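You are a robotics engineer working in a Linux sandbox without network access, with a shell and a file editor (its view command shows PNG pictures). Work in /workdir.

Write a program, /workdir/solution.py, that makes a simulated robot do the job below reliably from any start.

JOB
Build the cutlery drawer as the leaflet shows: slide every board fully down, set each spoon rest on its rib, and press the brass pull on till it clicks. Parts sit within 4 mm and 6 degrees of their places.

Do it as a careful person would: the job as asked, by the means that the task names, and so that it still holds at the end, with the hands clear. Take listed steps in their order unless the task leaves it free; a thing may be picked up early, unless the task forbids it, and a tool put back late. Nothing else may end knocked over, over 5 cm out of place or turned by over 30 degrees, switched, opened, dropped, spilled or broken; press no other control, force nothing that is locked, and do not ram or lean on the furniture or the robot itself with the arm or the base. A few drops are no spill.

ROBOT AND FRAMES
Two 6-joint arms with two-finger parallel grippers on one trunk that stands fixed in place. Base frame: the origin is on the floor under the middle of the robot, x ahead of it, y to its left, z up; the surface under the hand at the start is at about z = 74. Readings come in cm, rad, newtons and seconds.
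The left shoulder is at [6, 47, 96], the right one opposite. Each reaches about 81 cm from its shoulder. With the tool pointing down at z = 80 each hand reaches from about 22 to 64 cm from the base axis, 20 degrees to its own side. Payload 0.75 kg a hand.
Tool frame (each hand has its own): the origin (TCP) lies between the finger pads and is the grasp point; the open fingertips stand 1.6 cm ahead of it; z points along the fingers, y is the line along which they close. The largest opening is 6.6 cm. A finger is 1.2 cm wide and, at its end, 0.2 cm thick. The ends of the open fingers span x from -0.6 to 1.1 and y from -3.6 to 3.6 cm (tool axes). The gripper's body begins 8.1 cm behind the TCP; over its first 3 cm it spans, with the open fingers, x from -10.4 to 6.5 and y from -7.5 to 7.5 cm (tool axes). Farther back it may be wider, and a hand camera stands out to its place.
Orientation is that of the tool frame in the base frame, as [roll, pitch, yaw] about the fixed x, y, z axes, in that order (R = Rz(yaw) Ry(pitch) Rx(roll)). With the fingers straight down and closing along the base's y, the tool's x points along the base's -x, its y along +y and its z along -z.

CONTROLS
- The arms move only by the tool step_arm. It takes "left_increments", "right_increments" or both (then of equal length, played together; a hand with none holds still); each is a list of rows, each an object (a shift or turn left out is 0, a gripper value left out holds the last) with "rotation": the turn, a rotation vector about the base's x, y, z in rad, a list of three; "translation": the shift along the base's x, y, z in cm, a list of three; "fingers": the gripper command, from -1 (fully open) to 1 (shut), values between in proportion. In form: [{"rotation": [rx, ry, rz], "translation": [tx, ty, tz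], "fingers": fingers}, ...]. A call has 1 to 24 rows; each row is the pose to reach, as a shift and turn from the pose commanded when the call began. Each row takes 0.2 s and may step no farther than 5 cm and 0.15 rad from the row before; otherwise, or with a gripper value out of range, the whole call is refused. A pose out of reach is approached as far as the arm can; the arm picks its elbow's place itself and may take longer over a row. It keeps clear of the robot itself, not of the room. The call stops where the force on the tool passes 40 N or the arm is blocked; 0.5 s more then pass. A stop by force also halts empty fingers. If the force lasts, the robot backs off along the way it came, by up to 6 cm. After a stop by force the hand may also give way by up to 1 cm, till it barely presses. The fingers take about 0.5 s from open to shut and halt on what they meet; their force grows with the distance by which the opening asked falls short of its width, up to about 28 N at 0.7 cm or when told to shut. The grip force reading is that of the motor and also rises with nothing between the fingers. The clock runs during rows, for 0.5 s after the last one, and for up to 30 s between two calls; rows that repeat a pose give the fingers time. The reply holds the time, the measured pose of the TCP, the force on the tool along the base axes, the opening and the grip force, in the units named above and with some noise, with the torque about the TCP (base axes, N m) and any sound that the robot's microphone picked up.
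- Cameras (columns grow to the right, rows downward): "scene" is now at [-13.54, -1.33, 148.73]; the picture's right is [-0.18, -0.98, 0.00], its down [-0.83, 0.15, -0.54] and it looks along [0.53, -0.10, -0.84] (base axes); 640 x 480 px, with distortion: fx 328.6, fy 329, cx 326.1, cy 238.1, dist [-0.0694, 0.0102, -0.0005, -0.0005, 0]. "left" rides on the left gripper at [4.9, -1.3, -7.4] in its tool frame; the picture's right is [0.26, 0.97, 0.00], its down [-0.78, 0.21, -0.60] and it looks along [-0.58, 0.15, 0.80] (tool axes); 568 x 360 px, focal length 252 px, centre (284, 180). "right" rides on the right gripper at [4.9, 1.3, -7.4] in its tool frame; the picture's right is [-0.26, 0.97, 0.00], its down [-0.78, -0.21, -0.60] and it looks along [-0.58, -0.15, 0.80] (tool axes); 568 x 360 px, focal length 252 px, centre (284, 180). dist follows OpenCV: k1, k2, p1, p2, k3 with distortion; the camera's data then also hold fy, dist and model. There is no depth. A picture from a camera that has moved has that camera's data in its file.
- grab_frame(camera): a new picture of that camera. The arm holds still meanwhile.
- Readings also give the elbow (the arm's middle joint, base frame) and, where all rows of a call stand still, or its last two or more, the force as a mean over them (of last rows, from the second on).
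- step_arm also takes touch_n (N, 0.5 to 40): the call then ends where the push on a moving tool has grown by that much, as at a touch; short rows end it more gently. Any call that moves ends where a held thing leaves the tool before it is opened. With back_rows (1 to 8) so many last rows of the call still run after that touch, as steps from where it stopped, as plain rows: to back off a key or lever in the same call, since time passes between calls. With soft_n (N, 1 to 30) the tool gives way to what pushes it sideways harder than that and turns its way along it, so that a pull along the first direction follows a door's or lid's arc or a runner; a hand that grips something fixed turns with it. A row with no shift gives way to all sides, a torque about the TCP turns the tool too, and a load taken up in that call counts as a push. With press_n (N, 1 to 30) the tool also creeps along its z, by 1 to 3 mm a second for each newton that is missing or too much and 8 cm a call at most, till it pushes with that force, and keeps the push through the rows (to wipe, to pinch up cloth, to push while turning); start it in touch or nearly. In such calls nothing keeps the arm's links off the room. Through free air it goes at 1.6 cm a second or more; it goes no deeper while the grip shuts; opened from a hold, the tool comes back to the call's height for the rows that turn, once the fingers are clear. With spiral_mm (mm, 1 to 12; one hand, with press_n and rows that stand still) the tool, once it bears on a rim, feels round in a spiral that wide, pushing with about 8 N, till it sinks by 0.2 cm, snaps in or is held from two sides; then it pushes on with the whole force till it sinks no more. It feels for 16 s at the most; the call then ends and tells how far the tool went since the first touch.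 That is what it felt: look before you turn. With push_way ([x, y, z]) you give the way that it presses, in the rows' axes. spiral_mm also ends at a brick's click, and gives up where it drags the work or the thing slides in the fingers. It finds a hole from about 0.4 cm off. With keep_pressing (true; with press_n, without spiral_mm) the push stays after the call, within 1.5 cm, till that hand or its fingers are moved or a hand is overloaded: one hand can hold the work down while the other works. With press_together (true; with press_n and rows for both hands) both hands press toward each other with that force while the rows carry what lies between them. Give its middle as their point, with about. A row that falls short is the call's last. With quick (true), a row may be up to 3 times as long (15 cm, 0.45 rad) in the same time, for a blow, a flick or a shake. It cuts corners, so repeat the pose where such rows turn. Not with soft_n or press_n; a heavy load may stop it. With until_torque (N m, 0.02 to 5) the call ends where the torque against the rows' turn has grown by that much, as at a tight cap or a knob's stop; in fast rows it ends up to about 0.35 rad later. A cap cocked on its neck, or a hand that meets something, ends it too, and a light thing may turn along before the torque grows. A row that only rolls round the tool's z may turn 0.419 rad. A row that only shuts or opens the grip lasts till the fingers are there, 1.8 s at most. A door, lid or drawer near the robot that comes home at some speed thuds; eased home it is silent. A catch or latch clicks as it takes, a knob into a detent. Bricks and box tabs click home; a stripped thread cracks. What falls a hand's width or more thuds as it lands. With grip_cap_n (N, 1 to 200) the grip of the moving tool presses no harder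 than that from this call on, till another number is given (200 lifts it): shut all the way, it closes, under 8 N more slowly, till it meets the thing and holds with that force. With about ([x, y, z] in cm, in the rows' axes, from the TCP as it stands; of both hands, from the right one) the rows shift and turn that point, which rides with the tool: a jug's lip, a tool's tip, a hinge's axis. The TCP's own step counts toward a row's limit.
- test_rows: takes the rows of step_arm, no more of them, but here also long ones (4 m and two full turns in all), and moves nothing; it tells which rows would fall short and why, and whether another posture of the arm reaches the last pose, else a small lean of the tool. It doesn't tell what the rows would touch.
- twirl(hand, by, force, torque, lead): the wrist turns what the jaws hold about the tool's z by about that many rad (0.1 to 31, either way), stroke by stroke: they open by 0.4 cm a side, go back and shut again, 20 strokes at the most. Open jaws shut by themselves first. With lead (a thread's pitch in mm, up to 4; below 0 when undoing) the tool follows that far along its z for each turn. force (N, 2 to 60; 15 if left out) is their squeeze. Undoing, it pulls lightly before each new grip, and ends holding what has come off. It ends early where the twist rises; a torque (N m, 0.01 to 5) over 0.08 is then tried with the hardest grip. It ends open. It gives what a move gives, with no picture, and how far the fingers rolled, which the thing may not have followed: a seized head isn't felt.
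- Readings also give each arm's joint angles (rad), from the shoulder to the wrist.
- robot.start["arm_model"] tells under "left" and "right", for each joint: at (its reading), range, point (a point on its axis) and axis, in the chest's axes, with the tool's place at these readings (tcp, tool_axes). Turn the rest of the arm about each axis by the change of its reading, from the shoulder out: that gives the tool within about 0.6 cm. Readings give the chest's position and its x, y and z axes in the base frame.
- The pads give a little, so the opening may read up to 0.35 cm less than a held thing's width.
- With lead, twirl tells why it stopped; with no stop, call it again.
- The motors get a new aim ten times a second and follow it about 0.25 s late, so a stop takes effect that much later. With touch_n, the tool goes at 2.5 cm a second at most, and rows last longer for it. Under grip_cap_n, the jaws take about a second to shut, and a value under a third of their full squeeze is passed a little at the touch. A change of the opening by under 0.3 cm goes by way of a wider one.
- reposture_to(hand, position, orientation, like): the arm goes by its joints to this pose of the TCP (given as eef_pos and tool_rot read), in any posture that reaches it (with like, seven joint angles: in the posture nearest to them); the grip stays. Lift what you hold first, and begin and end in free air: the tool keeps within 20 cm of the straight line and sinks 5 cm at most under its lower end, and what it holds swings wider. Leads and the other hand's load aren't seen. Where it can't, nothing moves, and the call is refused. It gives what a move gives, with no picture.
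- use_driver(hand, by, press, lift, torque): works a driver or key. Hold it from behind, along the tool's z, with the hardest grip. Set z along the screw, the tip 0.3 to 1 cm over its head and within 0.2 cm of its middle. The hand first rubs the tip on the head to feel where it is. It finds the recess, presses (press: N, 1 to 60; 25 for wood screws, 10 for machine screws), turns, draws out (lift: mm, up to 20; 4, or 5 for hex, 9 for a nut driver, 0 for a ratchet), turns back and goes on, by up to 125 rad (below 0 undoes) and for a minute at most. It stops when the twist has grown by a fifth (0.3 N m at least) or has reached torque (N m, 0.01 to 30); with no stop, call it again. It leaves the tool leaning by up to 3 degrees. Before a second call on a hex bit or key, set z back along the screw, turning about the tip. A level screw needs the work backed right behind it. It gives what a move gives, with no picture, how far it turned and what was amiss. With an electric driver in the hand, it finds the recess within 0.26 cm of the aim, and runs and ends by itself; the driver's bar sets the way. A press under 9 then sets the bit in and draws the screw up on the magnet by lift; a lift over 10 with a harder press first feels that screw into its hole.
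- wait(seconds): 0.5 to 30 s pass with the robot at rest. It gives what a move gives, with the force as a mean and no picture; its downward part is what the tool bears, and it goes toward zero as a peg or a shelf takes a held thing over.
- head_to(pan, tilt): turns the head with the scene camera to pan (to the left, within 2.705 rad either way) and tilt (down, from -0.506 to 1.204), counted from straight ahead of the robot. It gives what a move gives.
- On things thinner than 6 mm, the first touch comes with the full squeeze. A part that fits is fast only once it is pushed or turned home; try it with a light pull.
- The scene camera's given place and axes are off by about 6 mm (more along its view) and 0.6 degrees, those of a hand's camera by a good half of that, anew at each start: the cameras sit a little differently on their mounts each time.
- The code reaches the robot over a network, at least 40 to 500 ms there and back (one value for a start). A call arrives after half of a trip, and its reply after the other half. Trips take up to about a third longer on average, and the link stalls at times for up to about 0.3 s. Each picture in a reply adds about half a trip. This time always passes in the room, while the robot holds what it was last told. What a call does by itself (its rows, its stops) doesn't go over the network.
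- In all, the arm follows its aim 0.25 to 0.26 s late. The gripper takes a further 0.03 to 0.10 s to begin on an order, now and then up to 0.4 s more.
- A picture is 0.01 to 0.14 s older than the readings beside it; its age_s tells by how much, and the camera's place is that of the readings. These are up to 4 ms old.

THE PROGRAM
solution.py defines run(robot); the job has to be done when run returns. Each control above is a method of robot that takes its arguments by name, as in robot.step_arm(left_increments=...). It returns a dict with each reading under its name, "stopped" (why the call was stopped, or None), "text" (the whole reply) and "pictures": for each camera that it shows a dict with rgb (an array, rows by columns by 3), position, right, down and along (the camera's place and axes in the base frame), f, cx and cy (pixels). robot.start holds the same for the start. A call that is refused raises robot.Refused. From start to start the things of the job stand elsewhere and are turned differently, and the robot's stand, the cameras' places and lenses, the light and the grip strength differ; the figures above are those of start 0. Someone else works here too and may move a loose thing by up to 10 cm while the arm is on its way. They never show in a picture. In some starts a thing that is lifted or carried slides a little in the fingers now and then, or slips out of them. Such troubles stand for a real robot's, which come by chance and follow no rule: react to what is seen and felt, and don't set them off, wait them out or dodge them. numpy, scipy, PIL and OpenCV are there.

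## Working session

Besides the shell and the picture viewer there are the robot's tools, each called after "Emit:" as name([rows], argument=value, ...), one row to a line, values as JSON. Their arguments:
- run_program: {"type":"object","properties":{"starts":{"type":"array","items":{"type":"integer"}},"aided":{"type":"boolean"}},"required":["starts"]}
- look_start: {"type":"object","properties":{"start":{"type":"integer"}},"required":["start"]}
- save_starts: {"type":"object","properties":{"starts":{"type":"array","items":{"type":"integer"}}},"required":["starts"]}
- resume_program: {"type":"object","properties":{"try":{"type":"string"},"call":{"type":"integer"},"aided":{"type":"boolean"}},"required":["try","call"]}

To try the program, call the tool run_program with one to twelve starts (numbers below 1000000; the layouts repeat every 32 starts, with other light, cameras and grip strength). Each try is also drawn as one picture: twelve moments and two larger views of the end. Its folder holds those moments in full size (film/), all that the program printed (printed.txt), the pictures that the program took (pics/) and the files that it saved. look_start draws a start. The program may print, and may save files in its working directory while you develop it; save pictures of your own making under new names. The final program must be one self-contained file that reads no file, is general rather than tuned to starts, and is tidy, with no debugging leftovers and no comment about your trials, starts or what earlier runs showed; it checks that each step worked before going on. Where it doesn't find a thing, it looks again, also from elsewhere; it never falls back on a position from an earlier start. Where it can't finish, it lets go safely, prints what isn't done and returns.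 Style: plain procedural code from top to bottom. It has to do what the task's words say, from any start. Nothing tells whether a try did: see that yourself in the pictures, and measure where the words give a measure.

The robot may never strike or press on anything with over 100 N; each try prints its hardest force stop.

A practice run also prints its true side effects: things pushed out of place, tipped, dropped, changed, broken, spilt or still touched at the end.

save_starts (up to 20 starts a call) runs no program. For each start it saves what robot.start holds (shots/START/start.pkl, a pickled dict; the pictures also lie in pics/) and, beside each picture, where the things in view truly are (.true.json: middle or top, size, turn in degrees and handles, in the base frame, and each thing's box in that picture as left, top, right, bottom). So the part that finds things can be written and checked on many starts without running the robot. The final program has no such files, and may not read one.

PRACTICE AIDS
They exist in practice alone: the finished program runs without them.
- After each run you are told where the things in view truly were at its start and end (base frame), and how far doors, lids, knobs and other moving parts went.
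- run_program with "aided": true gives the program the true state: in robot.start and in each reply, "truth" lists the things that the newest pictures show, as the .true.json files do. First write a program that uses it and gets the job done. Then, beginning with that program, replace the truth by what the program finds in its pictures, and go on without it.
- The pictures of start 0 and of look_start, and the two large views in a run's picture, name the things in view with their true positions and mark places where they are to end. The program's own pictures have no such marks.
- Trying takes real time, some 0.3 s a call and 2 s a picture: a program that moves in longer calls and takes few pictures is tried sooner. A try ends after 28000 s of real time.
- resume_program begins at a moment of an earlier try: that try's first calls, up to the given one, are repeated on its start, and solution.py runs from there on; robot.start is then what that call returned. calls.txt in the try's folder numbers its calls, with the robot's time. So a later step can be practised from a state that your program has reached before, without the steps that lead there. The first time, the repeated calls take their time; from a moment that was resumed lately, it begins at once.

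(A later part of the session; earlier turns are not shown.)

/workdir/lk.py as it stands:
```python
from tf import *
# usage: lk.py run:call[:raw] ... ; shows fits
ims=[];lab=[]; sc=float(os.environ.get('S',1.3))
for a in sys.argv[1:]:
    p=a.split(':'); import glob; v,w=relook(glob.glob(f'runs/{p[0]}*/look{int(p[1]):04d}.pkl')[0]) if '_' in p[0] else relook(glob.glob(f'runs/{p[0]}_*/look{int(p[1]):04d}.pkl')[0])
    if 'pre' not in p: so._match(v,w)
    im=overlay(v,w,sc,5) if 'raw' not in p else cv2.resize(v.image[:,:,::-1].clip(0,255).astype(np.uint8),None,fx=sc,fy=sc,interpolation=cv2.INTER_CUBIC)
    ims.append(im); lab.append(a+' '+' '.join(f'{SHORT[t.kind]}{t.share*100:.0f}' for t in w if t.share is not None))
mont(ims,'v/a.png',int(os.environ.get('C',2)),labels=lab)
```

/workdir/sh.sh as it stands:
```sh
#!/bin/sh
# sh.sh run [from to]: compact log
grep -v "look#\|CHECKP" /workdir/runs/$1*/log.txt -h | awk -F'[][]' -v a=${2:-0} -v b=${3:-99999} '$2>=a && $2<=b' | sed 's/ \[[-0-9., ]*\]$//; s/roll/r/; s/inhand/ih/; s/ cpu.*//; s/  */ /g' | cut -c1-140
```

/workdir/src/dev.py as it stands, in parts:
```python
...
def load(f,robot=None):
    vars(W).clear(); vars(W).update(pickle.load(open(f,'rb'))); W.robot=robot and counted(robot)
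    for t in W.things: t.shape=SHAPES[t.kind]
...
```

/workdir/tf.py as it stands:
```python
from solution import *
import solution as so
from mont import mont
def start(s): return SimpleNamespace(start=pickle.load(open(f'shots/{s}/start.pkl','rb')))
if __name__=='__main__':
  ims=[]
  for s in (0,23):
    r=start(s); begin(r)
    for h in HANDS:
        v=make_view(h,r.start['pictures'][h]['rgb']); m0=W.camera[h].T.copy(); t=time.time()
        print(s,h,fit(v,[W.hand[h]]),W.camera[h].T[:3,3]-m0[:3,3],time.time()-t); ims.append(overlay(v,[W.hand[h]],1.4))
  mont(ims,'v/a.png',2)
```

Emit:
run_program(starts=[33,36,39,53,66,82], aided=true)

```text
start 33: the program ran to its end; ended at 861 s after 340 calls; force stops 4, the hardest at 40 N; side effects: cutlery front is still touched; cutlery pull is still touched; picture: runs/029_start33/film.png
truly, at the start (base frame, cm): drawer shell middle [40.8, 1.0, 77.5], turned 92.0 degrees; grooved end board middle [39.5, 36.5, 77.6], turned -90.0 degrees; grooved end board middle [39.5, 32.5, 77.6], turned -90.0 degrees; long divider middle [39.5, 28.5, 77.0], turned 0.0 degrees; long divider middle [39.5, 24.7, 77.0], turned 0.0 degrees; long divider middle [39.5, 20.9, 77.0], turned 0.0 degrees; cross divider middle [42.5, -30.0, 77.0], turned -90.0 degrees; cross divider middle [42.5, -33.8, 77.0], turned -90.0 degrees; spoon rest middle [63.7, -34.6, 75.3], turned 120.0 degrees; spoon rest middle [57.9, -48.1, 75.3], turned 152.0 degrees; spoon rest middle [23.0, -39.0, 75.3], turned -40.0 degrees; spoon rest middle [39.0, -48.1, 75.3], turned -171.0 degrees; drawer front middle [42.5, -38.5, 78.8], turned -90.0 degrees; edge pull middle [51.3, -21.2, 74.8], turned -1.0 degrees; drawer leaflet middle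 [73.7, -7.1, 87.3], turned -94.0 degrees
truly, at the end (base frame, cm): drawer shell middle [41.4, -7.5, 77.5], turned 138.0 degrees; grooved end board middle [39.5, 36.5, 77.6], turned -90.0 degrees; grooved end board middle [39.5, 32.5, 77.6], turned -90.0 degrees; long divider middle [39.5, 28.5, 77.0], turned 0.0 degrees; long divider middle [39.5, 24.7, 77.0], turned 0.0 degrees; long divider middle [39.5, 20.9, 77.0], turned 0.0 degrees; cross divider middle [42.5, -30.0, 77.0], turned -90.0 degrees; cross divider middle [42.5, -33.8, 77.0], turned -90.0 degrees; spoon rest middle [63.7, -34.6, 75.3], turned 120.0 degrees; spoon rest middle [57.9, -48.1, 75.3], turned 152.0 degrees; spoon rest middle [23.0, -39.0, 75.3], turned -40.0 degrees; drawer front middle [28.2, 4.5, 78.3], turned 138.0 degrees; edge pull middle [28.4, 4.8, 87.6], turned 135.0 degrees

start 36: the program ran to its end; ended at 245 s after 91 calls; force stops 0; side effects: none; picture: runs/029_start36/film.png
truly, at the start (base frame, cm): drawer shell middle [44.8, -2.1, 77.5], turned -94.0 degrees; grooved end board middle [39.5, 36.5, 77.6], turned -90.0 degrees; grooved end board middle [39.5, 32.5, 77.6], turned -90.0 degrees; long divider middle [39.5, 28.5, 77.0], turned 0.0 degrees; long divider middle [39.5, 24.7, 77.0], turned 0.0 degrees; long divider middle [39.5, 20.9, 77.0], turned 0.0 degrees; cross divider middle [42.5, -30.0, 77.0], turned -90.0 degrees; cross divider middle [42.5, -33.8, 77.0], turned -90.0 degrees; spoon rest middle [35.2, -45.6, 75.3], turned -64.0 degrees; spoon rest middle [64.6, -37.0, 75.3], turned 83.0 degrees; spoon rest middle [34.7, -58.6, 75.3], turned 130.0 degrees; spoon rest middle [52.7, -49.6, 75.3], turned -45.0 degrees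; drawer front middle [42.5, -38.5, 78.8], turned -90.0 degrees; edge pull middle [24.2, -21.4, 74.8], turned -129.0 degrees; drawer leaflet middle [73.8, -3.6, 87.3], turned -99.0 degrees
truly, at the end (base frame, cm): drawer shell middle [44.8, -2.1, 77.5], turned -94.0 degrees; grooved end board middle [39.5, 36.5, 77.6], turned -90.0 degrees; grooved end board middle [39.5, 32.5, 77.6], turned -90.0 degrees; long divider middle [39.5, 28.5, 77.0], turned 0.0 degrees; long divider middle [39.5, 24.7, 77.0], turned 0.0 degrees; long divider middle [39.5, 20.9, 77.0], turned 0.0 degrees; cross divider middle [42.5, -30.0, 77.0], turned -90.0 degrees; cross divider middle [42.5, -33.8, 77.0], turned -90.0 degrees; spoon rest middle [35.2, -45.6, 75.3], turned -64.0 degrees; spoon rest middle [64.6, -37.0, 75.3], turned 83.0 degrees; spoon rest middle [34.7, -58.6, 75.3], turned 130.0 degrees; drawer front middle [43.6, -19.9, 78.3], turned -94.0 degrees; edge pull middle [29.8, -25.2, 74.8], turned -126.0 degrees

start 39: the program ran to its end; ended at 667 s after 317 calls; force stops 7, the hardest at 45 N; side effects: cutlery front is still touched; cutlery pull is still touched; picture: runs/029_start39/film.png
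truly, at the start (base frame, cm): drawer shell middle [34.8, -0.8, 77.5], turned -100.0 degrees; grooved end board middle [39.5, 36.5, 77.6], turned -90.0 degrees; grooved end board middle [39.5, 32.5, 77.6], turned -90.0 degrees; long divider middle [39.5, 28.5, 77.0], turned 0.0 degrees; long divider middle [39.5, 24.7, 77.0], turned 0.0 degrees; long divider middle [39.5, 20.9, 77.0], turned 0.0 degrees; cross divider middle [42.5, -30.0, 77.0], turned -90.0 degrees; cross divider middle [42.5, -33.8, 77.0], turned -90.0 degrees; spoon rest middle [35.1, -56.5, 75.3], turned -173.0 degrees; spoon rest middle [55.3, -47.6, 75.3], turned -76.0 degrees; spoon rest middle [29.9, -49.9, 75.3], turned -121.0 degrees; spoon rest middle [48.2, -47.6, 75.3], turned 18.0 degrees; drawer front middle [42.5, -38.5, 78.8], turned -90.0 degrees; edge pull middle [29.2, -24.7, 74.8], turned -26.0 degrees; drawer leaflet middle [76.0, -2.7, 87.3], turned -88.0 degrees
truly, at the end (base frame, cm): drawer shell middle [34.5, 0.4, 77.5], turned -102.0 degrees; grooved end board middle [39.5, 36.5, 77.6], turned -90.0 degrees; grooved end board middle [39.5, 32.5, 77.6], turned -90.0 degrees; long divider middle [39.5, 28.5, 77.0], turned 0.0 degrees; long divider middle [39.5, 24.7, 77.0], turned 0.0 degrees; long divider middle [39.5, 20.9, 77.0], turned 0.0 degrees; cross divider middle [42.5, -30.0, 77.0], turned -90.0 degrees; cross divider middle [42.5, -33.8, 77.0], turned -90.0 degrees; spoon rest middle [35.1, -56.5, 75.3], turned -173.0 degrees; spoon rest middle [55.3, -47.6, 75.3], turned -76.0 degrees; spoon rest middle [29.9, -49.9, 75.3], turned -121.0 degrees; spoon rest middle [48.2, -47.6, 75.3], turned 18.0 degrees; drawer front middle [31.0, -19.1, 78.2], turned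 -102.0 degrees; edge pull middle [30.9, -18.4, 87.8], turned -101.0 degrees; drawer leaflet middle [76.0, -2.7, 87.3], turned -88.0 degrees

start 53: the program ran to its end; ended at 778 s after 284 calls; force stops 0; side effects: cutlery front is still touched; cutlery pull is still touched; picture: runs/029_start53/film.png
truly, at the start (base frame, cm): drawer shell middle [46.1, -2.1, 77.5], turned -96.0 degrees; grooved end board middle [39.5, 36.5, 77.6], turned -90.0 degrees; grooved end board middle [39.5, 32.5, 77.6], turned -90.0 degrees; long divider middle [39.5, 28.5, 77.0], turned 0.0 degrees; long divider middle [39.5, 24.7, 77.0], turned 0.0 degrees; long divider middle [39.5, 20.9, 77.0], turned 0.0 degrees; cross divider middle [42.5, -30.0, 77.0], turned -90.0 degrees; cross divider middle [42.5, -33.8, 77.0], turned -90.0 degrees; spoon rest middle [43.1, -49.5, 75.3], turned -153.0 degrees; spoon rest middle [59.0, -28.3, 75.3], turned 62.0 degrees; spoon rest middle [30.8, -51.1, 75.3], turned 94.0 degrees; spoon rest middle [39.7, -23.8, 75.3], turned -85.0 degrees; drawer front middle [42.5, -38.5, 78.8], turned -90.0 degrees; edge pull middle [25.5, -33.0, 75.8], turned -90.0 degrees; drawer leaflet middle [73.5, 5.9, 87.3], turned -85.0 degrees
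truly, at the end (base frame, cm): drawer shell middle [45.6, -5.1, 77.5], turned -98.0 degrees; grooved end board middle [39.5, 36.5, 77.6], turned -90.0 degrees; grooved end board middle [39.5, 32.5, 77.6], turned -90.0 degrees; long divider middle [39.5, 28.5, 77.0], turned 0.0 degrees; long divider middle [39.5, 24.7, 77.0], turned 0.0 degrees; long divider middle [39.5, 20.9, 77.0], turned 0.0 degrees; cross divider middle [42.5, -30.0, 77.0], turned -90.0 degrees; cross divider middle [42.5, -33.8, 77.0], turned -90.0 degrees; spoon rest middle [43.1, -49.5, 75.3], turned -153.0 degrees; spoon rest middle [30.8, -51.1, 75.3], turned 94.0 degrees; spoon rest middle [39.1, -24.1, 75.3], turned -85.0 degrees; drawer front middle [44.5, -21.0, 86.6], turned -100.0 degrees; edge pull middle [44.4, -21.6, 91.1], turned -96.0 degrees; drawer leaflet middle [73.5, 5.9, 87.3], turned -85.0 degrees

start 66: the program ran to its end; ended at 189 s after 59 calls; force stops 0; side effects: none; picture: runs/029_start66/film.png
truly, at the start (base frame, cm): drawer shell middle [41.5, -4.3, 77.5], turned -92.0 degrees; grooved end board middle [39.5, 36.5, 77.6], turned -90.0 degrees; grooved end board middle [39.5, 32.5, 77.6], turned -90.0 degrees; long divider middle [39.5, 28.5, 77.0], turned 0.0 degrees; long divider middle [39.5, 24.7, 77.0], turned 0.0 degrees; long divider middle [39.5, 20.9, 77.0], turned 0.0 degrees; cross divider middle [42.5, -30.0, 77.0], turned -90.0 degrees; cross divider middle [42.5, -33.8, 77.0], turned -90.0 degrees; spoon rest middle [32.4, -45.0, 75.3], turned 157.0 degrees; spoon rest middle [31.1, -38.3, 75.3], turned 7.0 degrees; spoon rest middle [23.4, -45.0, 75.3], turned 178.0 degrees; spoon rest middle [62.0, -15.0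, 75.3], turned -149.0 degrees; drawer front middle [61.8, -36.6, 78.2], turned 173.0 degrees; edge pull middle [52.3, -47.3, 74.8], turned -165.0 degrees
truly, at the end (base frame, cm): drawer shell middle [41.5, -4.3, 77.5], turned -92.0 degrees; grooved end board middle [39.5, 36.5, 77.6], turned -90.0 degrees; grooved end board middle [39.5, 32.5, 77.6], turned -90.0 degrees; long divider middle [39.5, 28.5, 77.0], turned 0.0 degrees; long divider middle [39.5, 24.7, 77.0], turned 0.0 degrees; long divider middle [39.5, 20.9, 77.0], turned 0.0 degrees; cross divider middle [42.5, -30.0, 77.0], turned -90.0 degrees; cross divider middle [42.5, -33.8, 77.0], turned -90.0 degrees; spoon rest middle [32.4, -45.0, 75.3], turned 157.0 degrees; spoon rest middle [31.1, -38.3, 75.3], turned 7.0 degrees; spoon rest middle [23.4, -45.0, 75.3], turned 178.0 degrees; spoon rest middle [62.0, -15.0, 75.3], turned -149.0 degrees; drawer front middle [61.8, -36.6, 78.2], turned 173.0 degrees; edge pull middle [55.5, -42.0, 74.7], turned -168.0 degrees; drawer leaflet middle [77.0, -14.3, 87.3], turned -87.0 degrees

start 82: the program ran to its end; ended at 148 s after 44 calls; force stops 0; side effects: none; picture: runs/029_start82/film.png
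truly, at the start (base frame, cm): drawer shell middle [40.3, -3.5, 77.5], turned -95.0 degrees; grooved end board middle [39.5, 36.5, 77.6], turned -90.0 degrees; grooved end board middle [39.5, 32.5, 77.6], turned -90.0 degrees; long divider middle [39.5, 28.5, 77.0], turned 0.0 degrees; long divider middle [39.5, 24.7, 77.0], turned 0.0 degrees; long divider middle [39.5, 20.9, 77.0], turned 0.0 degrees; cross divider middle [42.5, -30.0, 77.0], turned -90.0 degrees; cross divider middle [42.5, -33.8, 77.0], turned -90.0 degrees; spoon rest middle [35.4, -49.1, 75.3], turned 175.0 degrees; spoon rest middle [63.2, -36.5, 75.3], turned -59.0 degrees; spoon rest middle [61.4, -25.5, 75.3], turned 102.0 degrees; spoon rest middle [42.9, -51.0, 75.3], turned 160.0 degrees; drawer front middle [42.5, -38.5, 78.8], turned -90.0 degrees; edge pull middle [26.2, -28.0, 75.0], turned 174.0 degrees
truly, at the end (base frame, cm): drawer shell middle [40.3, -3.5, 77.5], turned -95.0 degrees; grooved end board middle [39.5, 36.5, 77.6], turned -90.0 degrees; grooved end board middle [39.5, 32.5, 77.6], turned -90.0 degrees; long divider middle [39.5, 28.5, 77.0], turned 0.0 degrees; long divider middle [39.5, 24.7, 77.0], turned 0.0 degrees; long divider middle [39.5, 20.9, 77.0], turned 0.0 degrees; cross divider middle [42.5, -30.0, 77.0], turned -90.0 degrees; cross divider middle [42.5, -33.8, 77.0], turned -90.0 degrees; spoon rest middle [35.4, -49.1, 75.3], turned 175.0 degrees; spoon rest middle [63.2, -36.5, 75.3], turned -59.0 degrees; spoon rest middle [61.4, -25.5, 75.3], turned 102.0 degrees; spoon rest middle [42.9, -51.0, 75.3], turned 160.0 degrees; drawer front middle [42.5, -38.5, 78.8], turned -90.0 degrees; edge pull middle [26.2, -28.0, 75.0], turned 174.0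 degrees
```

```bash
cd /workdir && ./sh.sh 029_start33 | head -120
```

```text
[0] afresh left True [0. 0. 0. 0. 0. 0.] 0.0
[0] afresh right True [0. 0. 0. 0. 0. 0.] -0.0
[10] find scene shell 0.72 True [41. 1.] 5,4,0,0°
[10] find scene left rack 0.82 True [40. 29.] -
[10] find scene right rack 0.71 True [ 43. -34.] -
[10] find scene leaflet 0.70 True [67. -6.] 2,3,-0,1°
[10] find scene front 0.72 True [ 43. -39.] 10,-1,-5,0°
[10] find scene pull 0.94 True [ 51. -21.] 6,4,-0,1°
[10] find scene stand 0.81 True [ 26. -32.] -
[10] find scene spoon rest 0.83 True [ 59. -48.] 11,2,0,-2°
[10] find scene spoon rest 0.74 True [ 40. -48.] 5,1,0,12°
[10] find scene spoon rest 0.76 True [ 65. -34.] 14,3,-0,-1°
[10] find scene spoon rest 0.79 True [ 24. -39.] 7,2,0,3°
[47] afresh left True [ 4. 2. -7. -52. 3. -0.] -0.0
[62] afresh left True [ 5. 3. -8. -53. 6. -2.] 0.9
[76] afresh left True [ 6. 5. -13. -53. 6. -2.] -0.9
[87] calibrate_arm left -> True
[99] afresh right True [ -5. 4. -20. 14. -17. 58.] -0.1
[119] afresh right True [ -3. -2. -9. 11. -23. 64.] 0.9
[138] afresh right True [ -1. -3. -7. 10. -24. 67.] -1.3
[150] calibrate_arm right -> True
[158] find right front 0.83 True [ 43. -39.] 7,2,0,0°
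[172] find right front 0.88 True [ 43. -38.] 8,3,-1,0°
[172] inspect front -> True
[179] find right pull 1.02 True [ 51. -21.] 8,3,-2,0°
[190] find right pull 0.98 True [ 51. -21.] 6,4,-1,1°
[190] inspect pull -> True
[190] shell 5,3,-1,0° True
[190] end board 3,7,1,0° True
[190] spoon rest 9,3,-0,0° True
[190] spoon rest 5,1,0,10° True
[190] spoon rest 8,4,0,-0° True
[190] spoon rest 7,2,0,1° True
[190] front 7,3,-1,0° True
[190] pull 6,4,-1,1° True
[190] missing [] edge 22.0 offs [array([ 7., 5., -11., -53., 6., -3.]), array([ -1., 5., -12., 12., -24., 67.])]
[201] better_shell_path -> ndarray
[243] slide_shell -> None
[243] SHELL [40.61 -2.91] 125.62346319253676 goal [40.61 -2.91] 125.62346319253676
[243] WAY front right 0 [-0.31 0. -0.95 4. 0. 7.12] real 44
[262] pick -> True
[282] bring<g x 1.2 y -7.5 -8.4 z 93.2 102.2 r 0.3 ih -0.4 sh 0.92
[295] bring<g x 0.3 y -7.0 -6.3 z 40.2 41.3 r -0.0 ih -0.4 sh 0.68
[295] bring -> True
[299] put_front<put_in x 2.7 y -1.5 -2.1 z 40.8 41.3 r 1.5 ih -0.0 sh 0.67
[313] sink<put_front x -0.7 y -1.5 -1.7 z 26.7 26.9 r 2.2 ih -1.0 sh 0.76
[316] withdraw<put_in x -0.3 y -2.5 -4.2 z 43.8 46.7 r 2.1 ih -1.4 sh 0.83
[322] hover<put_in x -3.3 y -4.0 -5.0 z 41.8 41.5 r 0.1 ih -1.4 sh 0.63
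[325] put_front<put_in x 2.8 y -1.4 -1.8 z 37.0 41.4 r 1.2 ih -1.5 sh 0.65
[338] sink<put_front x -0.8 y -1.5 -1.9 z 27.6 26.5 r 1.4 ih -1.4 sh 0.67
[341] withdraw<put_in x 0.0 y -2.3 -3.2 z 48.3 48.1 r 1.3 ih -1.5 sh 0.76
[348] put_in<g x 0.4 y -2.1 -2.9 z 48.4 48.5 r 1.3 ih -1.6 sh 0.83
[351] hover<put_in x 1.2 y -7.1 -6.9 z 43.0 43.1 r 0.1 ih -1.5 sh 0.87
[355] put_front<put_in x 0.7 y -1.9 -2.9 z 45.3 43.6 r 1.7 ih -1.9 sh 0.86
[368] sink<put_front x -0.5 y -2.4 -3.3 z 24.7 22.0 r 1.8 ih -2.1 sh 0.88
[373] put_front<put_in x -1.3 y -2.7 -2.6 z 0.7 -0.1 r 0.0 ih -2.2 sh 0.81
[373] put_in -> True
[378] leave -> None
[380] DONE [-1.2 -1.5 -0.1 0.5 0.0 -0.0] true in shell [17.96 0.05 4.4 ] tilt 0 est
[398] WAY pull right 0 [-0.31 0. -0.95 0. -1. 2.12] real 171
[416] pick -> True
[432] bring<g x -1.8 y 0.4 0.1 z 57.7 57.8 r 1.3 ih -0.8 sh 1.15
[440] bring<g x 0.9 y -1.6 -1.7 z 26.7 26.8 r -0.4 ih -1.3 sh 0.96
[440] bring -> True
[454] sink<put_pull x 1.2 y 0.8 1.2 z 4.9 4.7 r 0.4 ih -1.0 sh 0.88
[457] centre<put_pull x -0.0 y 1.1 1.5 z 5.8 5.2 r 0.3 ih -0.9 sh 0.92
[464] press right -> None
[464] put_pull<put_in x 0.5 y -0.2 0.1 z -0.6 -0.4 r -0.2 ih -1.4 sh 0.97
[467] centre<put_pull x 0.7 y -0.1 0.2 z -0.7 -0.2 r -0.1 ih -1.8 sh 0.97
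[470] centre<put_pull x 0.2 y -0.1 0.1 z -0.5 -0.1 r -0.3 ih -1.9 sh 0.93
[476] press right -> None
[476] put_pull<put_in x 0.6 y -0.6 -0.4 z 1.5 1.7 r -0.5 ih -1.6 sh 0.82
[480] centre<put_pull x 0.9 y -0.8 -0.7 z 0.7 1.0 r -0.6 ih -1.9 sh 0.84
[483] centre<put_pull x 0.4 y -0.3 -0.1 z -0.7 -0.4 r -0.8 ih -2.1 sh 0.93
[489] press right -> None
[489] put_pull<put_in x 0.3 y -0.5 -0.5 z -0.8 -0.4 r -1.1 ih -2.2 sh 0.73
[489] STOP None ["right hand out of reach, approached as far as the arm can: row 6 (row 6: the arm would meet the robot's body; short by 0.3
[493] STOP None ["right hand out of reach, approached as far as the arm can: row 1 (row 1: the arm would meet the robot's body; short by 3.0
[494] press right -> None
[494] put_pull<put_in x 0.4 y -0.2 -0.2 z -1.3 -1.0 r -1.4 ih -2.2 sh 0.80
[499] withdraw<put_in x 0.8 y 2.1 1.1 z -2.1 -0.4 r 0.1 ih -1.0 sh 0.83
[508] hover<put_in x 2.8 y 2.9 0.8 z -2.4 0.2 r 2.5 ih -0.0 sh 0.88
[516] hover<put_in x 11.7 y 8.9 8.7 z 5.3 7.5 r 1.8 ih -0.0 sh 0.51
[524] hover<put_in x -6.3 y -2.5 -3.8 z 15.9 16.4 r 0.6 ih 0.4 sh 0.87
[536] sink<put_pull x 1.0 y 2.2 2.1 z -0.2 -0.4 r 2.5 ih 3.5 sh 0.69
[540] withdraw<put_in x 8.8 y 6.6 6.2 z 27.7 26.5 r 3.7 ih 5.4 sh 1.14
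[551] put_in<g x 7.9 y 5.6 5.4 z 27.8 26.5 r 3.8 ih 5.4 sh 0.47
[557] hover<put_in x -0.8 y -0.3 0.3 z 17.2 21.3 r -0.0 ih 0.6 sh 0.65
[563] hover<put_in x 0.7 y 0.1 -0.2 z 23.2 23.6 r 0.1 ih -0.1 sh 0.56
[576] sink<put_pull x -4.4 y -3.4 -3.4 z 7.4 7.4 r 0.1 ih -0.3 sh 0.56
[580] withdraw<put_in x -3.7 y -4.3 -4.3 z 41.6 41.4 r -0.5 ih -0.3 sh 0.42
[584] hover<put_in x -0.8 y 0.3 0.2 z 12.2 12.9 r 0.7 ih -0.5 sh 0.63
[590] hover<put_in x 0.6 y 0.1 -0.0 z 25.0 25.1 r 0.1 ih -0.8 sh 0.56
[604] sink<put_pull x -4.7 y -3.3 -3.5 z 10.2 10.0 r -0.1 ih -1.3 sh 0.63
[608] withdraw<put_in x -4.9 y -3.8 -4.0 z 39.8 38.6 r -0.8 ih -0.9 sh 0.54
[617] put_in<g x -5.0 y -3.4 -3.6 z 49.7 43.2 r -1.5 ih 5.3 sh 0.84
[622] hover<put_in x -3.2 y -2.7 -2.1 z 28.3 27.3 r -0.9 ih 5.5 sh 0.79
[635] sink<put_pull x -8.6 y -3.4 -3.3 z 15.5 11.9 r -1.6 ih 8.1 sh 0.90
[639] withdraw<put_in x -5.7 y -1.9 -1.6 z 31.4 28.2 r -1.5 ih 8.5 sh 1.01
[645] hover<put_in x -3.0 y -0.8 -1.1 z 26.9 26.6 r -0.4 ih 8.5 sh 1.01
[658] sink<put_pull x 0.1 y 0.1 0.5 z 0.2 2.3 r -0.2 ih 7.9 sh 0.89
[665] press right -> None
[665] put_pull<put_in x 1.5 y 0.0 0.5 z -2.8 -2.6 r 0.6 ih 11.7 sh 0.74
[669] centre<put_pull x 1.2 y -0.2 0.3 z -2.5 -1.9 r 0.7 ih 11.3 sh 0.85
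[672] centre<put_pull x 1.3 y -0.2 0.3 z -2.1 -1.7 r 0.9 ih 11.6 sh 0.77
[676] centre<put_pull x 1.3 y -0.2 0.2 z -1.9 -1.5 r 1.1 ih 11.7 sh 0.73
[679] centre<put_pull x 1.4 y -0.2 0.1 z -1.9 -1.5 r 1.2 ih 11.7 sh 0.76
[682] centre<put_pull x 1.3 y -0.1 -0.0 z -1.9 -1.5 r 1.3 ih 11.6 sh 0.77
[688] press right -> None
[688] put_pull<put_in x 2.8 y 0.5 0.4 z -40.2 -37.0 r 2.2 ih 11.6 sh 0.13
[693] centre<put_pull x 1.9 y -0.4 -0.4 z -40.5 -37.5 r 2.6 ih 11.7 sh 0.11
[696] centre<put_pull x 1.8 y -0.0 -0.2 z -40.5 -37.7 r 2.8 ih 11.7 sh 0.13
[700] centre<put_pull x 1.5 y 0.5 0.3 z -40.5 -38.0 r 3.1 ih 11.7 sh 0.13
[703] centre<put_pull x 1.5 y 0.8 0.5 z -40.5 -38.2 r 3.3 ih 11.6 sh 0.14
[706] centre<put_pull x 1.3 y 0.9 0.6 z -40.4 -38.2 r 3.5 ih 11.6 sh 0.12
[710] STOP None ['right hand out of reach, approached as far as the arm can: row 1 (row 1: joint 2 at its end (1 is at the shoulder); short 
[711] press right -> None
[711] put_pull<put_in x 14.3 y 1.7 2.0 z -19.5 -22.7 r 4.6 ih 20.6 sh 0.96
[716] centre<put_pull x 11.5 y 0.3 0.8 z -19.6 -25.3 r 5.7 ih 21.4 sh 0.96
[719] centre<put_pull x 9.5 y 0.1 0.6 z -16.7 -25.9 r 6.7 ih 24.1 sh 1.14
```

```bash
cd /workdir && ./sh.sh 029_start36; ./sh.sh 029_start66;  ./sh.sh 029_start82
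```

```text
[0] afresh left True [0. 0. 0. 0. 0. 0.] 0.0
[0] afresh right True [0. 0. 0. 0. 0. 0.] 0.0
[9] find scene shell 0.74 True [46. -2.] 13,1,-0,0°
[9] find scene left rack 0.89 True [40. 28.] -
[9] find scene right rack 0.77 True [ 43. -35.] -
[9] find scene leaflet 0.69 True [68. -2.] 12,2,-0,0°
[9] find scene front 0.74 True [ 44. -39.] 18,-4,-4,0°
[9] find scene pull 0.83 True [ 26. -21.] 13,-2,-0,1°
[9] find scene stand 0.83 True [ 27. -32.] -
[9] find scene spoon rest 0.89 True [ 36. -59.] 17,-4,0,1°
[9] find scene spoon rest 0.83 True [ 67. -37.] 20,-0,0,2°
[9] find scene spoon rest 0.78 True [ 55. -50.] 20,-1,0,9°
[9] find scene spoon rest 0.76 True [ 37. -46.] 16,-3,0,4°
[45] afresh left True [-21. 4. -8. 11. 39. 15.] -0.0
[52] afresh left True [-16. 3. -8. 11. 42. 23.] 1.0
[64] afresh left True [-21. 1. -6. 5. 44. 21.] -0.7
[74] calibrate_arm left -> True
[85] afresh right True [-14. 11. -22. 25. 20. 49.] -0.1
[102] afresh right True [-13. 8. -21. 25. 26. 59.] 1.0
[112] afresh right True [-13. 4. -10. 33. 21. 52.] -0.9
[120] calibrate_arm right -> True
[126] find right front 0.79 True [ 43. -39.] 1,-0,-1,0°
[132] find right front 0.79 True [ 42. -39.] -6,-0,-1,1°
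[132] inspect front -> True
[145] find right pull 0.86 True [ 24. -20.] -4,5,-2,0°
[150] find right pull 0.88 True [ 24. -20.] -5,3,-2,0°
[150] inspect pull -> True
[150] shell -2,5,-1,0° True
[150] end board -4,4,1,0° True
[150] spoon rest -8,-3,-0,-0° True
[150] spoon rest 3,2,0,-0° True
[150] spoon rest -5,-1,0,-4° True
[150] spoon rest 0,-1,-0,3° True
[150] front -7,1,-1,0° True
[150] pull -5,3,-2,0° True
[150] missing [] edge 22.5 offs [array([-12., -2., -2., 4., 44., 19.]), array([-10., 6., -9., 29., 21., 63.])]
[159] WAY front right 0 [ 0. 0. -1. 0. 0. 7.2] real 6
[175] pick -> True
[186] bring<g x 5.2 y -7.8 -5.3 z 99.0 99.8 r -0.4 ih 0.4 sh 0.82
[195] bring<g x -0.5 y -6.0 -6.6 z 41.0 41.0 r 0.0 ih 0.2 sh 0.82
[195] bring -> True
[198] put_front<put_in x 0.6 y -0.7 -1.6 z 41.1 41.5 r 1.3 ih 0.2 sh 0.82
[210] sink<put_front x 0.7 y -1.6 -1.4 z 21.6 22.3 r 1.4 ih 0.1 sh 0.84
[214] put_front<put_in x 1.0 y -1.6 -1.6 z -0.1 0.0 r -0.1 ih 0.4 sh 0.75
[214] put_in -> True
[219] leave -> None
[220] DONE [0.7 -0.6 -0.3 1.8 0.0 -0.2] true in shell [17.84 0.04 4.3 ] tilt 3 est
[233] WAY pull right 0 [ 0. 0. -1. 0. -1. 2.2] real 70
[244] pick -> False
[0] afresh left True [0. 0. 0. 0. 0. 0.] -0.0
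[0] afresh right True [0. 0. 0. 0. 0. 0.] -0.0
[10] find scene shell 0.55 True [42. -4.] 6,1,0,-0°
[10] find scene left rack 0.86 True [40. 28.] -
[10] find scene right rack 0.69 True [ 43. -35.] -
[10] find scene leaflet 0.69 True [ 70. -15.] -7,-4,-0,0°
[10] find scene front 0.80 True [ 62. -37.] 5,-4,1,-0°
[10] find scene pull 0.68 True [ 52. -48.] -13,-9,1,-179°
[10] find scene stand 0.84 True [ 26. -32.] -
[10] find scene spoon rest 0.82 True [ 33. -45.] 5,-3,0,1°
[10] find scene spoon rest 0.85 True [ 24. -45.] 4,-3,0,1°
[10] find scene spoon rest 0.69 True [ 62. -15.] 1,2,0,-35°
[10] find scene spoon rest 0.77 True [ 32. -39.] 5,-1,-0,-6°
[45] afresh left True [ -2. 1. -10. -5. 8. -11.] -0.1
[59] afresh left True [-2. -3. -5. -7. 3. -3.] 0.9
[74] afresh left True [ -4. -5. 1. -7. 1. -10.] -1.0
[87] calibrate_arm left -> True
[95] afresh right True [ -5. -5. 4. 20. -32. -64.] 0.0
[107] afresh right True [ -4. -5. 3. 21. -28. -62.] 1.0
[122] afresh right True [ -2. -4. -0. 21. -29. -61.] -0.8
[132] calibrate_arm right -> True
[137] find right front 0.86 True [ 62. -36.] 6,4,1,0°
[147] find right front 0.82 True [ 62. -36.] 5,4,0,0°
[147] inspect front -> True
[159] find right pull 0.96 True [ 54. -47.] 5,0,-0,0°
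[168] find right pull 0.64 True [ 57. -42.] 36,51,-3,-47°
[180] find right pull 0.84 True [ 55. -42.] 21,52,-1,178°
[189] find right pull 0.78 True [ 56. -42.] 22,48,-3,176°
[189] inspect pull -> True
[189] shell 4,6,-1,-0° True
[189] end board 2,7,1,0° True
[189] spoon rest 7,1,0,1° True
[189] spoon rest 6,1,0,0° True
[189] spoon rest 3,7,-0,-32° True
[189] spoon rest 6,2,0,-1° True
[189] front 6,4,1,0° True
[189] pull 22,48,-3,176° True
[189] missing [] edge 22.5 offs [array([-11., -9., 7., -7., 0., -13.]), array([ -2., -2., 1., 22., -30., -63.])]
[0] afresh left True [0. 0. 0. 0. 0. 0.] -0.0
[0] afresh right True [0. 0. 0. 0. 0. 0.] -0.0
[10] find scene shell 0.76 True [41. -4.] 10,-4,-0,0°
[10] find scene left rack 0.85 True [40. 28.] -
[10] find scene right rack 0.76 True [ 44. -35.] -
[10] find scene leaflet 0.71 True [71. -8.] 11,-18,-0,3°
[10] find scene front 0.74 True [ 44. -40.] 13,-13,-6,-1°
[10] find scene pull 0.82 True [ 27. -29.] -7,-5,-2,176°
[10] find scene stand 0.67 True [ 26. -33.] -
[10] find scene spoon rest 0.86 True [ 37. -50.] 11,-11,0,2°
[10] find scene spoon rest 0.80 True [ 44. -52.] 13,-12,0,18°
[10] find scene spoon rest 0.81 True [ 63. -27.] 18,-11,0,4°
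[10] find scene spoon rest 0.71 True [ 65. -38.] 17,-13,0,11°
[42] afresh left True [ -2. 5. -15. -6. -23. 12.] -0.0
[52] afresh left True [ 5. -5. 0. -20. -25. 29.] 1.0
[65] afresh left True [ 3. -6. 1. -19. -24. 26.] -1.0
[75] calibrate_arm left -> True
[83] afresh right True [-18. -2. -3. 9. 6. -16.] 0.0
[93] afresh right True [-22. -10. 6. 24. 4. -25.] 0.9
[106] afresh right True [-18. -7. 6. 28. -4. -29.] -1.0
[117] calibrate_arm right -> True
[124] find right front 0.86 True [ 43. -39.] 2,-5,-1,-1°
[130] find right front 0.88 True [ 43. -39.] 2,-3,-1,-0°
[130] inspect front -> True
[136] find right pull 0.82 True [ 26. -28.] -16,1,-1,176°
[142] find right pull 0.70 True [ 28. -28.] 7,2,-2,-10°
[148] find right pull 0.80 True [ 26. -28.] -16,3,-1,175°
[148] inspect pull -> True
[148] shell 3,0,-1,0° True
[148] end board 6,1,1,-0° True
[148] spoon rest -0,-3,0,1° True
[148] spoon rest 0,-4,0,12° True
[148] spoon rest 3,-3,0,-0° True
[148] spoon rest 3,-5,0,2° True
[148] front 2,-3,-1,-0° True
[148] pull -16,3,-1,175° True
[148] missing [] edge 22.0 offs [array([ 8., -6., 1., -18., -23., 23.]), array([-18., -6., 8., 29., -8., -29.])]
```

```bash
cd /workdir && ls runs/029_start33 | grep -v "look\|find\|fresh" ; grep -n "" runs/029_start33/calls.txt | awk '{ if ($0 ~ / 4(5[5-9]|6[0-5])/) print }' | cut -c1-260 | head -20; grep -c SOUND runs/029_*/log.txt; ./sh.sh 029_start53 200 | grep -v centre | head -60
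```

```text
calls.txt
ck_11.pkl
ck_11b.pkl
ck_11c.pkl
ck_12b.pkl
ck_s.pkl
film
film.png
log.txt
pics
printed.txt
solution.py
170:170 457.1 s step_arm
171:171 457.5 s grab_frame
172:172 461.1 s step_arm
173:173 463.6 s step_arm
174:174 463.9 s grab_frame
175:175 464.7 s grab_frame
runs/029_start33/log.txt:0
runs/029_start36/log.txt:0
runs/029_start39/log.txt:0
runs/029_start53/log.txt:0
runs/029_start66/log.txt:0
runs/029_start82/log.txt:0
[201] find right spoon rest 0.51 False [0. 0.] 
[201] find right spoon rest 0.62 True [ 54. -32.] -53,-33,24,20°
[228] find right spoon rest 0.47 False [ 54. -32.] 
[228] inspect spoon rest -> False
[239] find right spoon rest 0.70 True [ 32. -51.] 8,3,-0,1°
[247] find right spoon rest 0.60 True [ 32. -51.] 7,3,-0,-1°
[247] inspect spoon rest -> True
[247] hunt spoon rest -> True
[247] shell 5,7,-1,-0° True
[247] end board 4,8,1,1° True
[247] spoon rest 7,5,0,-0° True
[247] spoon rest 8,3,-0,1° True
[247] spoon rest 8,3,0,0° True
[247] front 8,4,-1,0° True
[247] pull 6,4,-4,0° True
[247] spoon rest 7,3,-0,-1° True
[247] missing [] edge 22.5 offs [array([-22., -3., 1., 2., -1., -10.]), array([-28., -2., -8., 92., -31., -73.])]
[260] WAY front right 0 [ 0. 0. -1. 0. 0. 7.2] real 7
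[276] pick -> True
[288] bring<g x -1.1 y -5.6 -6.3 z 100.4 98.1 r -0.3 ih -0.3 sh 1.00
[299] bring<g x 1.7 y -7.3 -7.1 z 42.2 41.7 r 0.1 ih -0.2 sh 0.96
[299] bring -> True
[304] put_front<put_in x 0.8 y -0.3 -1.5 z 43.6 40.7 r 1.6 ih 0.0 sh 0.93
[317] sink<put_front x 0.6 y -0.9 -1.6 z 22.8 19.4 r 1.8 ih 0.1 sh 0.92
[322] put_front<put_in x 1.3 y -0.7 -1.6 z -0.7 -1.0 r 0.0 ih 0.3 sh 0.83
[322] put_in -> True
[328] leave -> None
[329] DONE [0.9 -0.9 -0.3 0.0 0.0 -0.2] true in shell [17.9 -0.03 4.3 ] tilt 0 est
[344] WAY pull right 0 [-0.16 0. -0.99 0. -1. 2.18] real 70
[360] pick -> True
[374] bring<g x -1.9 y 1.9 2.0 z 57.0 56.5 r 0.7 ih 0.1 sh 1.12
[385] bring<g x -2.8 y -0.0 -0.1 z 25.0 24.5 r -0.3 ih 0.4 sh 0.95
[385] bring -> True
[399] sink<put_pull x 2.2 y 1.0 1.0 z 13.0 15.5 r -0.0 ih -1.6 sh 1.08
[402] withdraw<put_in x 1.4 y -0.5 -0.2 z 28.1 30.4 r -0.4 ih -1.7 sh 0.97
[408] hover<put_in x 0.9 y 0.9 1.2 z 25.1 25.4 r -0.1 ih -1.7 sh 1.02
[422] sink<put_pull x 1.4 y 2.1 1.8 z 12.8 12.4 r -0.2 ih -1.0 sh 1.07
[425] withdraw<put_in x 1.3 y 1.9 1.6 z 30.0 29.2 r -0.8 ih -0.7 sh 1.01
[437] put_in<g x 1.0 y 3.2 2.9 z 30.8 30.1 r -1.5 ih -0.8 sh 0.97
[440] hover<put_in x 0.3 y 2.4 2.7 z 23.2 23.3 r -0.2 ih -0.8 sh 0.99
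[453] sink<put_pull x 1.7 y -1.0 -0.8 z 5.8 5.3 r -0.6 ih -0.1 sh 1.05
[462] press right -> None
[462] put_pull<put_in x -1.0 y -0.9 -0.8 z 2.4 -1.1 r -1.1 ih 2.8 sh 1.02
[484] press right -> None
[484] put_pull<put_in x 1.5 y -1.0 -0.8 z -1.8 -4.2 r -0.8 ih 1.8 sh 0.94
[506] press right -> None
[506] put_pull<put_in x -5.0 y -2.4 -2.1 z -19.9 -22.5 r -1.6 ih -0.0 sh 0.09
[531] press right -> None
[531] put_pull<put_in x -8.7 y -6.6 -6.3 z -30.4 -32.4 r -3.8 ih -0.0 sh 0.22
[540] withdraw<put_in x -11.9 y -7.2 -7.1 z 25.1 22.3 r -4.7 ih -0.0 sh 0.30
[547] hover<put_in x 1.9 y 1.1 1.2 z 26.5 27.1 r 0.5 ih -0.0 sh 0.08
[561] sink<put_pull x -2.2 y -0.2 -0.8 z 5.0 5.2 r 0.6 ih -0.0 sh 0.07
[573] press right -> None
[573] put_pull<put_in x 0.1 y -0.1 -0.7 z -0.9 -0.6 r 0.6 ih -0.0 sh 0.07
[582] press right -> None
[582] put_pull<put_in x -3.4 y -11.5 -11.2 z -16.4 -17.2 r -2.1 ih -0.0 sh 0.12
[608] press right -> None
[608] put_pull<put_in x -4.9 y -19.8 -18.8 z -21.4 -22.6 r -6.0 ih -0.0 sh 0.17
[636] press right -> None
[636] put_pull<put_in x -6.2 y -22.5 -21.5 z -25.0 -25.7 r -8.5 ih -0.0 sh 0.10
```

```bash
cd /workdir && ./sh.sh 029_start39 150 | grep -v centre | head -50; python - <<'E'
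import pickle
d=pickle.load(open('runs/029_start33/ck_11.pkl','rb')); print(d['reply']['text']); print(list(d['reply'].keys()))
E
```

```text
[154] find right front 0.88 True [ 43. -39.] 2,-2,-1,-1°
[154] inspect front -> True
[164] find right pull 0.94 True [ 29. -24.] 2,2,-1,-1°
[174] find right pull 0.91 True [ 29. -24.] 3,1,-1,-1°
[174] inspect pull -> True
[174] shell 5,4,-1,-1° True
[174] end board 8,4,1,-0° True
[174] spoon rest 1,0,0,-2° True
[174] spoon rest 3,-3,-0,-2° True
[174] spoon rest 0,-1,-0,-1° True
[174] spoon rest 5,-4,0,-2° True
[174] front 2,-2,-1,-1° True
[174] pull 3,1,-1,-1° True
[174] missing [] edge 22.5 offs [array([ 39., 2., 0., -109., -37., -13.]), array([-16., -2., -0., 32., -13., 58.])]
[184] WAY front right 0 [ 0. 0. -1. 0. 0. 7.2] real 5
[198] pick -> True
[210] bring<g x 0.1 y -8.7 -8.0 z 101.7 104.5 r 0.1 ih -0.4 sh 0.91
[221] bring<g x -1.7 y -6.6 -7.1 z 41.0 39.4 r -0.2 ih -0.3 sh 0.98
[221] bring -> True
[225] put_front<put_in x -1.9 y -1.7 -1.8 z 41.5 38.7 r 1.0 ih -0.1 sh 0.95
[237] sink<put_front x -1.0 y -1.7 -1.3 z 21.2 18.3 r 0.9 ih -0.0 sh 0.83
[240] put_front<put_in x 0.2 y -2.0 -2.1 z -1.6 -2.5 r -0.4 ih -0.0 sh 0.89
[240] put_in -> True
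[245] leave -> None
[247] DONE [-0.9 0.9 -0.7 -0.9 0.0 0.4] true in shell [17.79 -0.11 4.3 ] tilt 1 est
[260] WAY pull right 0 [ 0. 0. -1. 0. -1. 2.2] real 75
[275] pick -> True
[294] bring<g x -0.6 y 2.4 2.1 z 58.7 56.4 r -0.8 ih 2.1 sh 1.04
[313] bring<g x -0.2 y 1.5 2.0 z 28.3 28.6 r -0.4 ih 1.4 sh 0.76
[313] bring -> True
[326] sink<put_pull x -0.7 y -1.0 -1.7 z 3.6 4.6 r -0.9 ih 0.6 sh 0.96
[334] press right -> None
[334] put_pull<put_in x 1.1 y -0.2 -1.5 z -0.0 -0.6 r -0.6 ih 3.2 sh 1.05
[347] press right -> None
[347] put_pull<put_in x 0.9 y -0.0 -1.7 z -0.4 -1.2 r -0.8 ih 3.3 sh 0.95
[364] press right -> None
[364] put_pull<put_in x 0.7 y -0.1 -1.7 z 0.0 -0.9 r -0.9 ih 3.0 sh 0.97
[381] press right -> None
[381] put_pull<put_in x 0.2 y 0.7 -0.8 z -1.6 -3.6 r -1.0 ih 3.5 sh 0.67
[386] withdraw<put_in x -0.4 y 0.8 -0.9 z 29.2 28.3 r -1.3 ih 1.9 sh 0.75
[390] hover<put_in x 1.8 y -3.0 -3.4 z 29.7 29.8 r -0.1 ih 2.1 sh 0.89
[395] hover<put_in x 2.6 y 0.4 0.3 z 30.4 30.3 r 0.4 ih 2.5 sh 0.90
[399] hover<put_in x 2.8 y 0.3 0.1 z 30.1 30.2 r 0.2 ih 2.7 sh 0.93
[412] sink<put_pull x -1.8 y -1.3 -1.0 z -4.9 -4.2 r 0.2 ih 0.8 sh 0.88
[424] press right -> None
[424] put_pull<put_in x -0.4 y -0.5 0.3 z -0.4 -0.8 r 1.0 ih 2.8 sh 0.66
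[434] press right -> None
[434] put_pull<put_in x -0.8 y -0.6 0.0 z -14.8 -15.2 r 2.0 ih 2.7 sh 0.23
[449] press right -> None
[449] put_pull<put_in x -0.9 y 1.2 1.3 z -20.8 -21.4 r 2.9 ih 2.9 sh 0.15
time_s: 379.9
left_eef_pos: [33.83, 27.19, 89.91]
left_tool_rot: [-2.409, 0.595, 2.469]
left_force: [-0.9, -0.1, 1.6]
left_mean force: [-0.61, -0.59, 1.06]
left_moment: [0.11, 0.0, 0.07]
left_gripper_width: 6.61
left_gripper_force: 0.1
left_joint angles: [0.141, 0.145, 0.0, 2.279, 1.112, 1.073, -1.518]
left_elbow: [16.64, 45.5, 124.71]
right_eef_pos: [26.5, 8.3, 87.12]
right_tool_rot: [3.089, -0.354, 0.715]
right_force: [-0.7, -1.7, -0.7]
right_mean force: [-0.02, -0.05, -0.43]
right_moment: [0.17, 0.06, -0.04]
right_gripper_width: 6.53
right_gripper_force: 0.2
right_joint angles: [1.295, 0.745, 0.0, 1.101, -0.274, 1.038, -2.445]
right_elbow: [12.87, -23.15, 113.77]
right joints allow a turn about the tool's z of: [5.411, -0.524]
chest position: [0.0, 0.0, 96.01]
chest axes: [[1.0, 0.0, 0.0], [0.0, 1.0, 0.0], [0.0, 0.0, 1.0]]
head pan, tilt: [-0.15, 0.902]
['stopped', 'text', 'time_s', 'left_eef_pos', 'left_tool_rot', 'left_force', 'left_mean force', 'left_moment', 'left_gripper_width', 'left_gripper_force', 'left_joint angles', 'left_elbow', 'right_eef_pos', 'right_tool_rot', 'right_force', 'right_mean force', 'right_moment', 'right_gripper_width', 'right_gripper_force', 'right_joint angles', 'right_elbow', "right joints allow a turn about the tool's z of", 'chest position', 'chest axes', 'head pan, tilt', 'truth']
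```

```bash
cd /workdir && for s in 33 39 53; do grep -A4 "press right" runs/029_start$s/log.txt | grep "look#" | head -8 | cut -c1-70; echo; done; tail -3 runs/029_start33/printed.txt; ls runs/029_start33/pics | head -5
```

```text
[464]   look#174 right P76 S91 F102 s2.1 m90 
[464]   look#175 left P97 S93 F82 s1.9 m90 
[467]   look#177 left P97 S92 F87 s1.8 m91 
[476]   look#182 right P79 S94 F95 s1.6 m90 
[476]   look#183 left P82 S90 F59 s3.2 m77 
[480]   look#185 left P84 S91 F83 s2.2 m87 
[489]   look#190 right P76 S95 F56 s2.4 m75 
[489]   look#191 left P73 S91 F89 s1.9 m87 

[334]   look#126 right P86 S61 F82 s2.9 m77 
[334]   look#127 left P105 S79 F86 s1.7 m85 
[337]   look#129 left P107 S81 F80 s1.7 m85 
[347]   look#136 right P81 S65 F86 s2.8 m78 
[347]   look#137 left P95 S86 F72 s1.9 m83 
[350]   look#139 left P98 S86 F70 s1.3 m83 
[364]   look#150 right P78 S69 F87 s2.8 m79 
[364]   look#151 left P97 S83 F79 s2.0 m84 

[462]   look#149 right P74 S78 F76 s2.3 m76 
[462]   look#150 left P102 S84 F84 s2.4 m87 
[466]   look#152 left P97 S85 F84 s1.5 m86 
[484]   look#163 right P60 S75 F55 s1.3 m63 
[484]   look#164 left P94 S84 F77 s2.2 m83 
[488]   look#166 left P91 S85 F75 s1.4 m83 
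[506]   look#177 right P10 S51 F49 s1.8 m24 REJECT
[506]   look#178 left P9 S85 F59 s6.4 m77 

000_left.json
000_left.png
000_right.json
000_right.png
000_scene.json
```

```bash
cd /workdir && rm -f v/a.png && S=1 C=2 python lk.py 029_start33:175:raw 029_start33:191:raw 029_start39:127:raw 029_start39:151:raw 029_start53:150:raw 029_start53:178:raw
```

```text
(no output)
```

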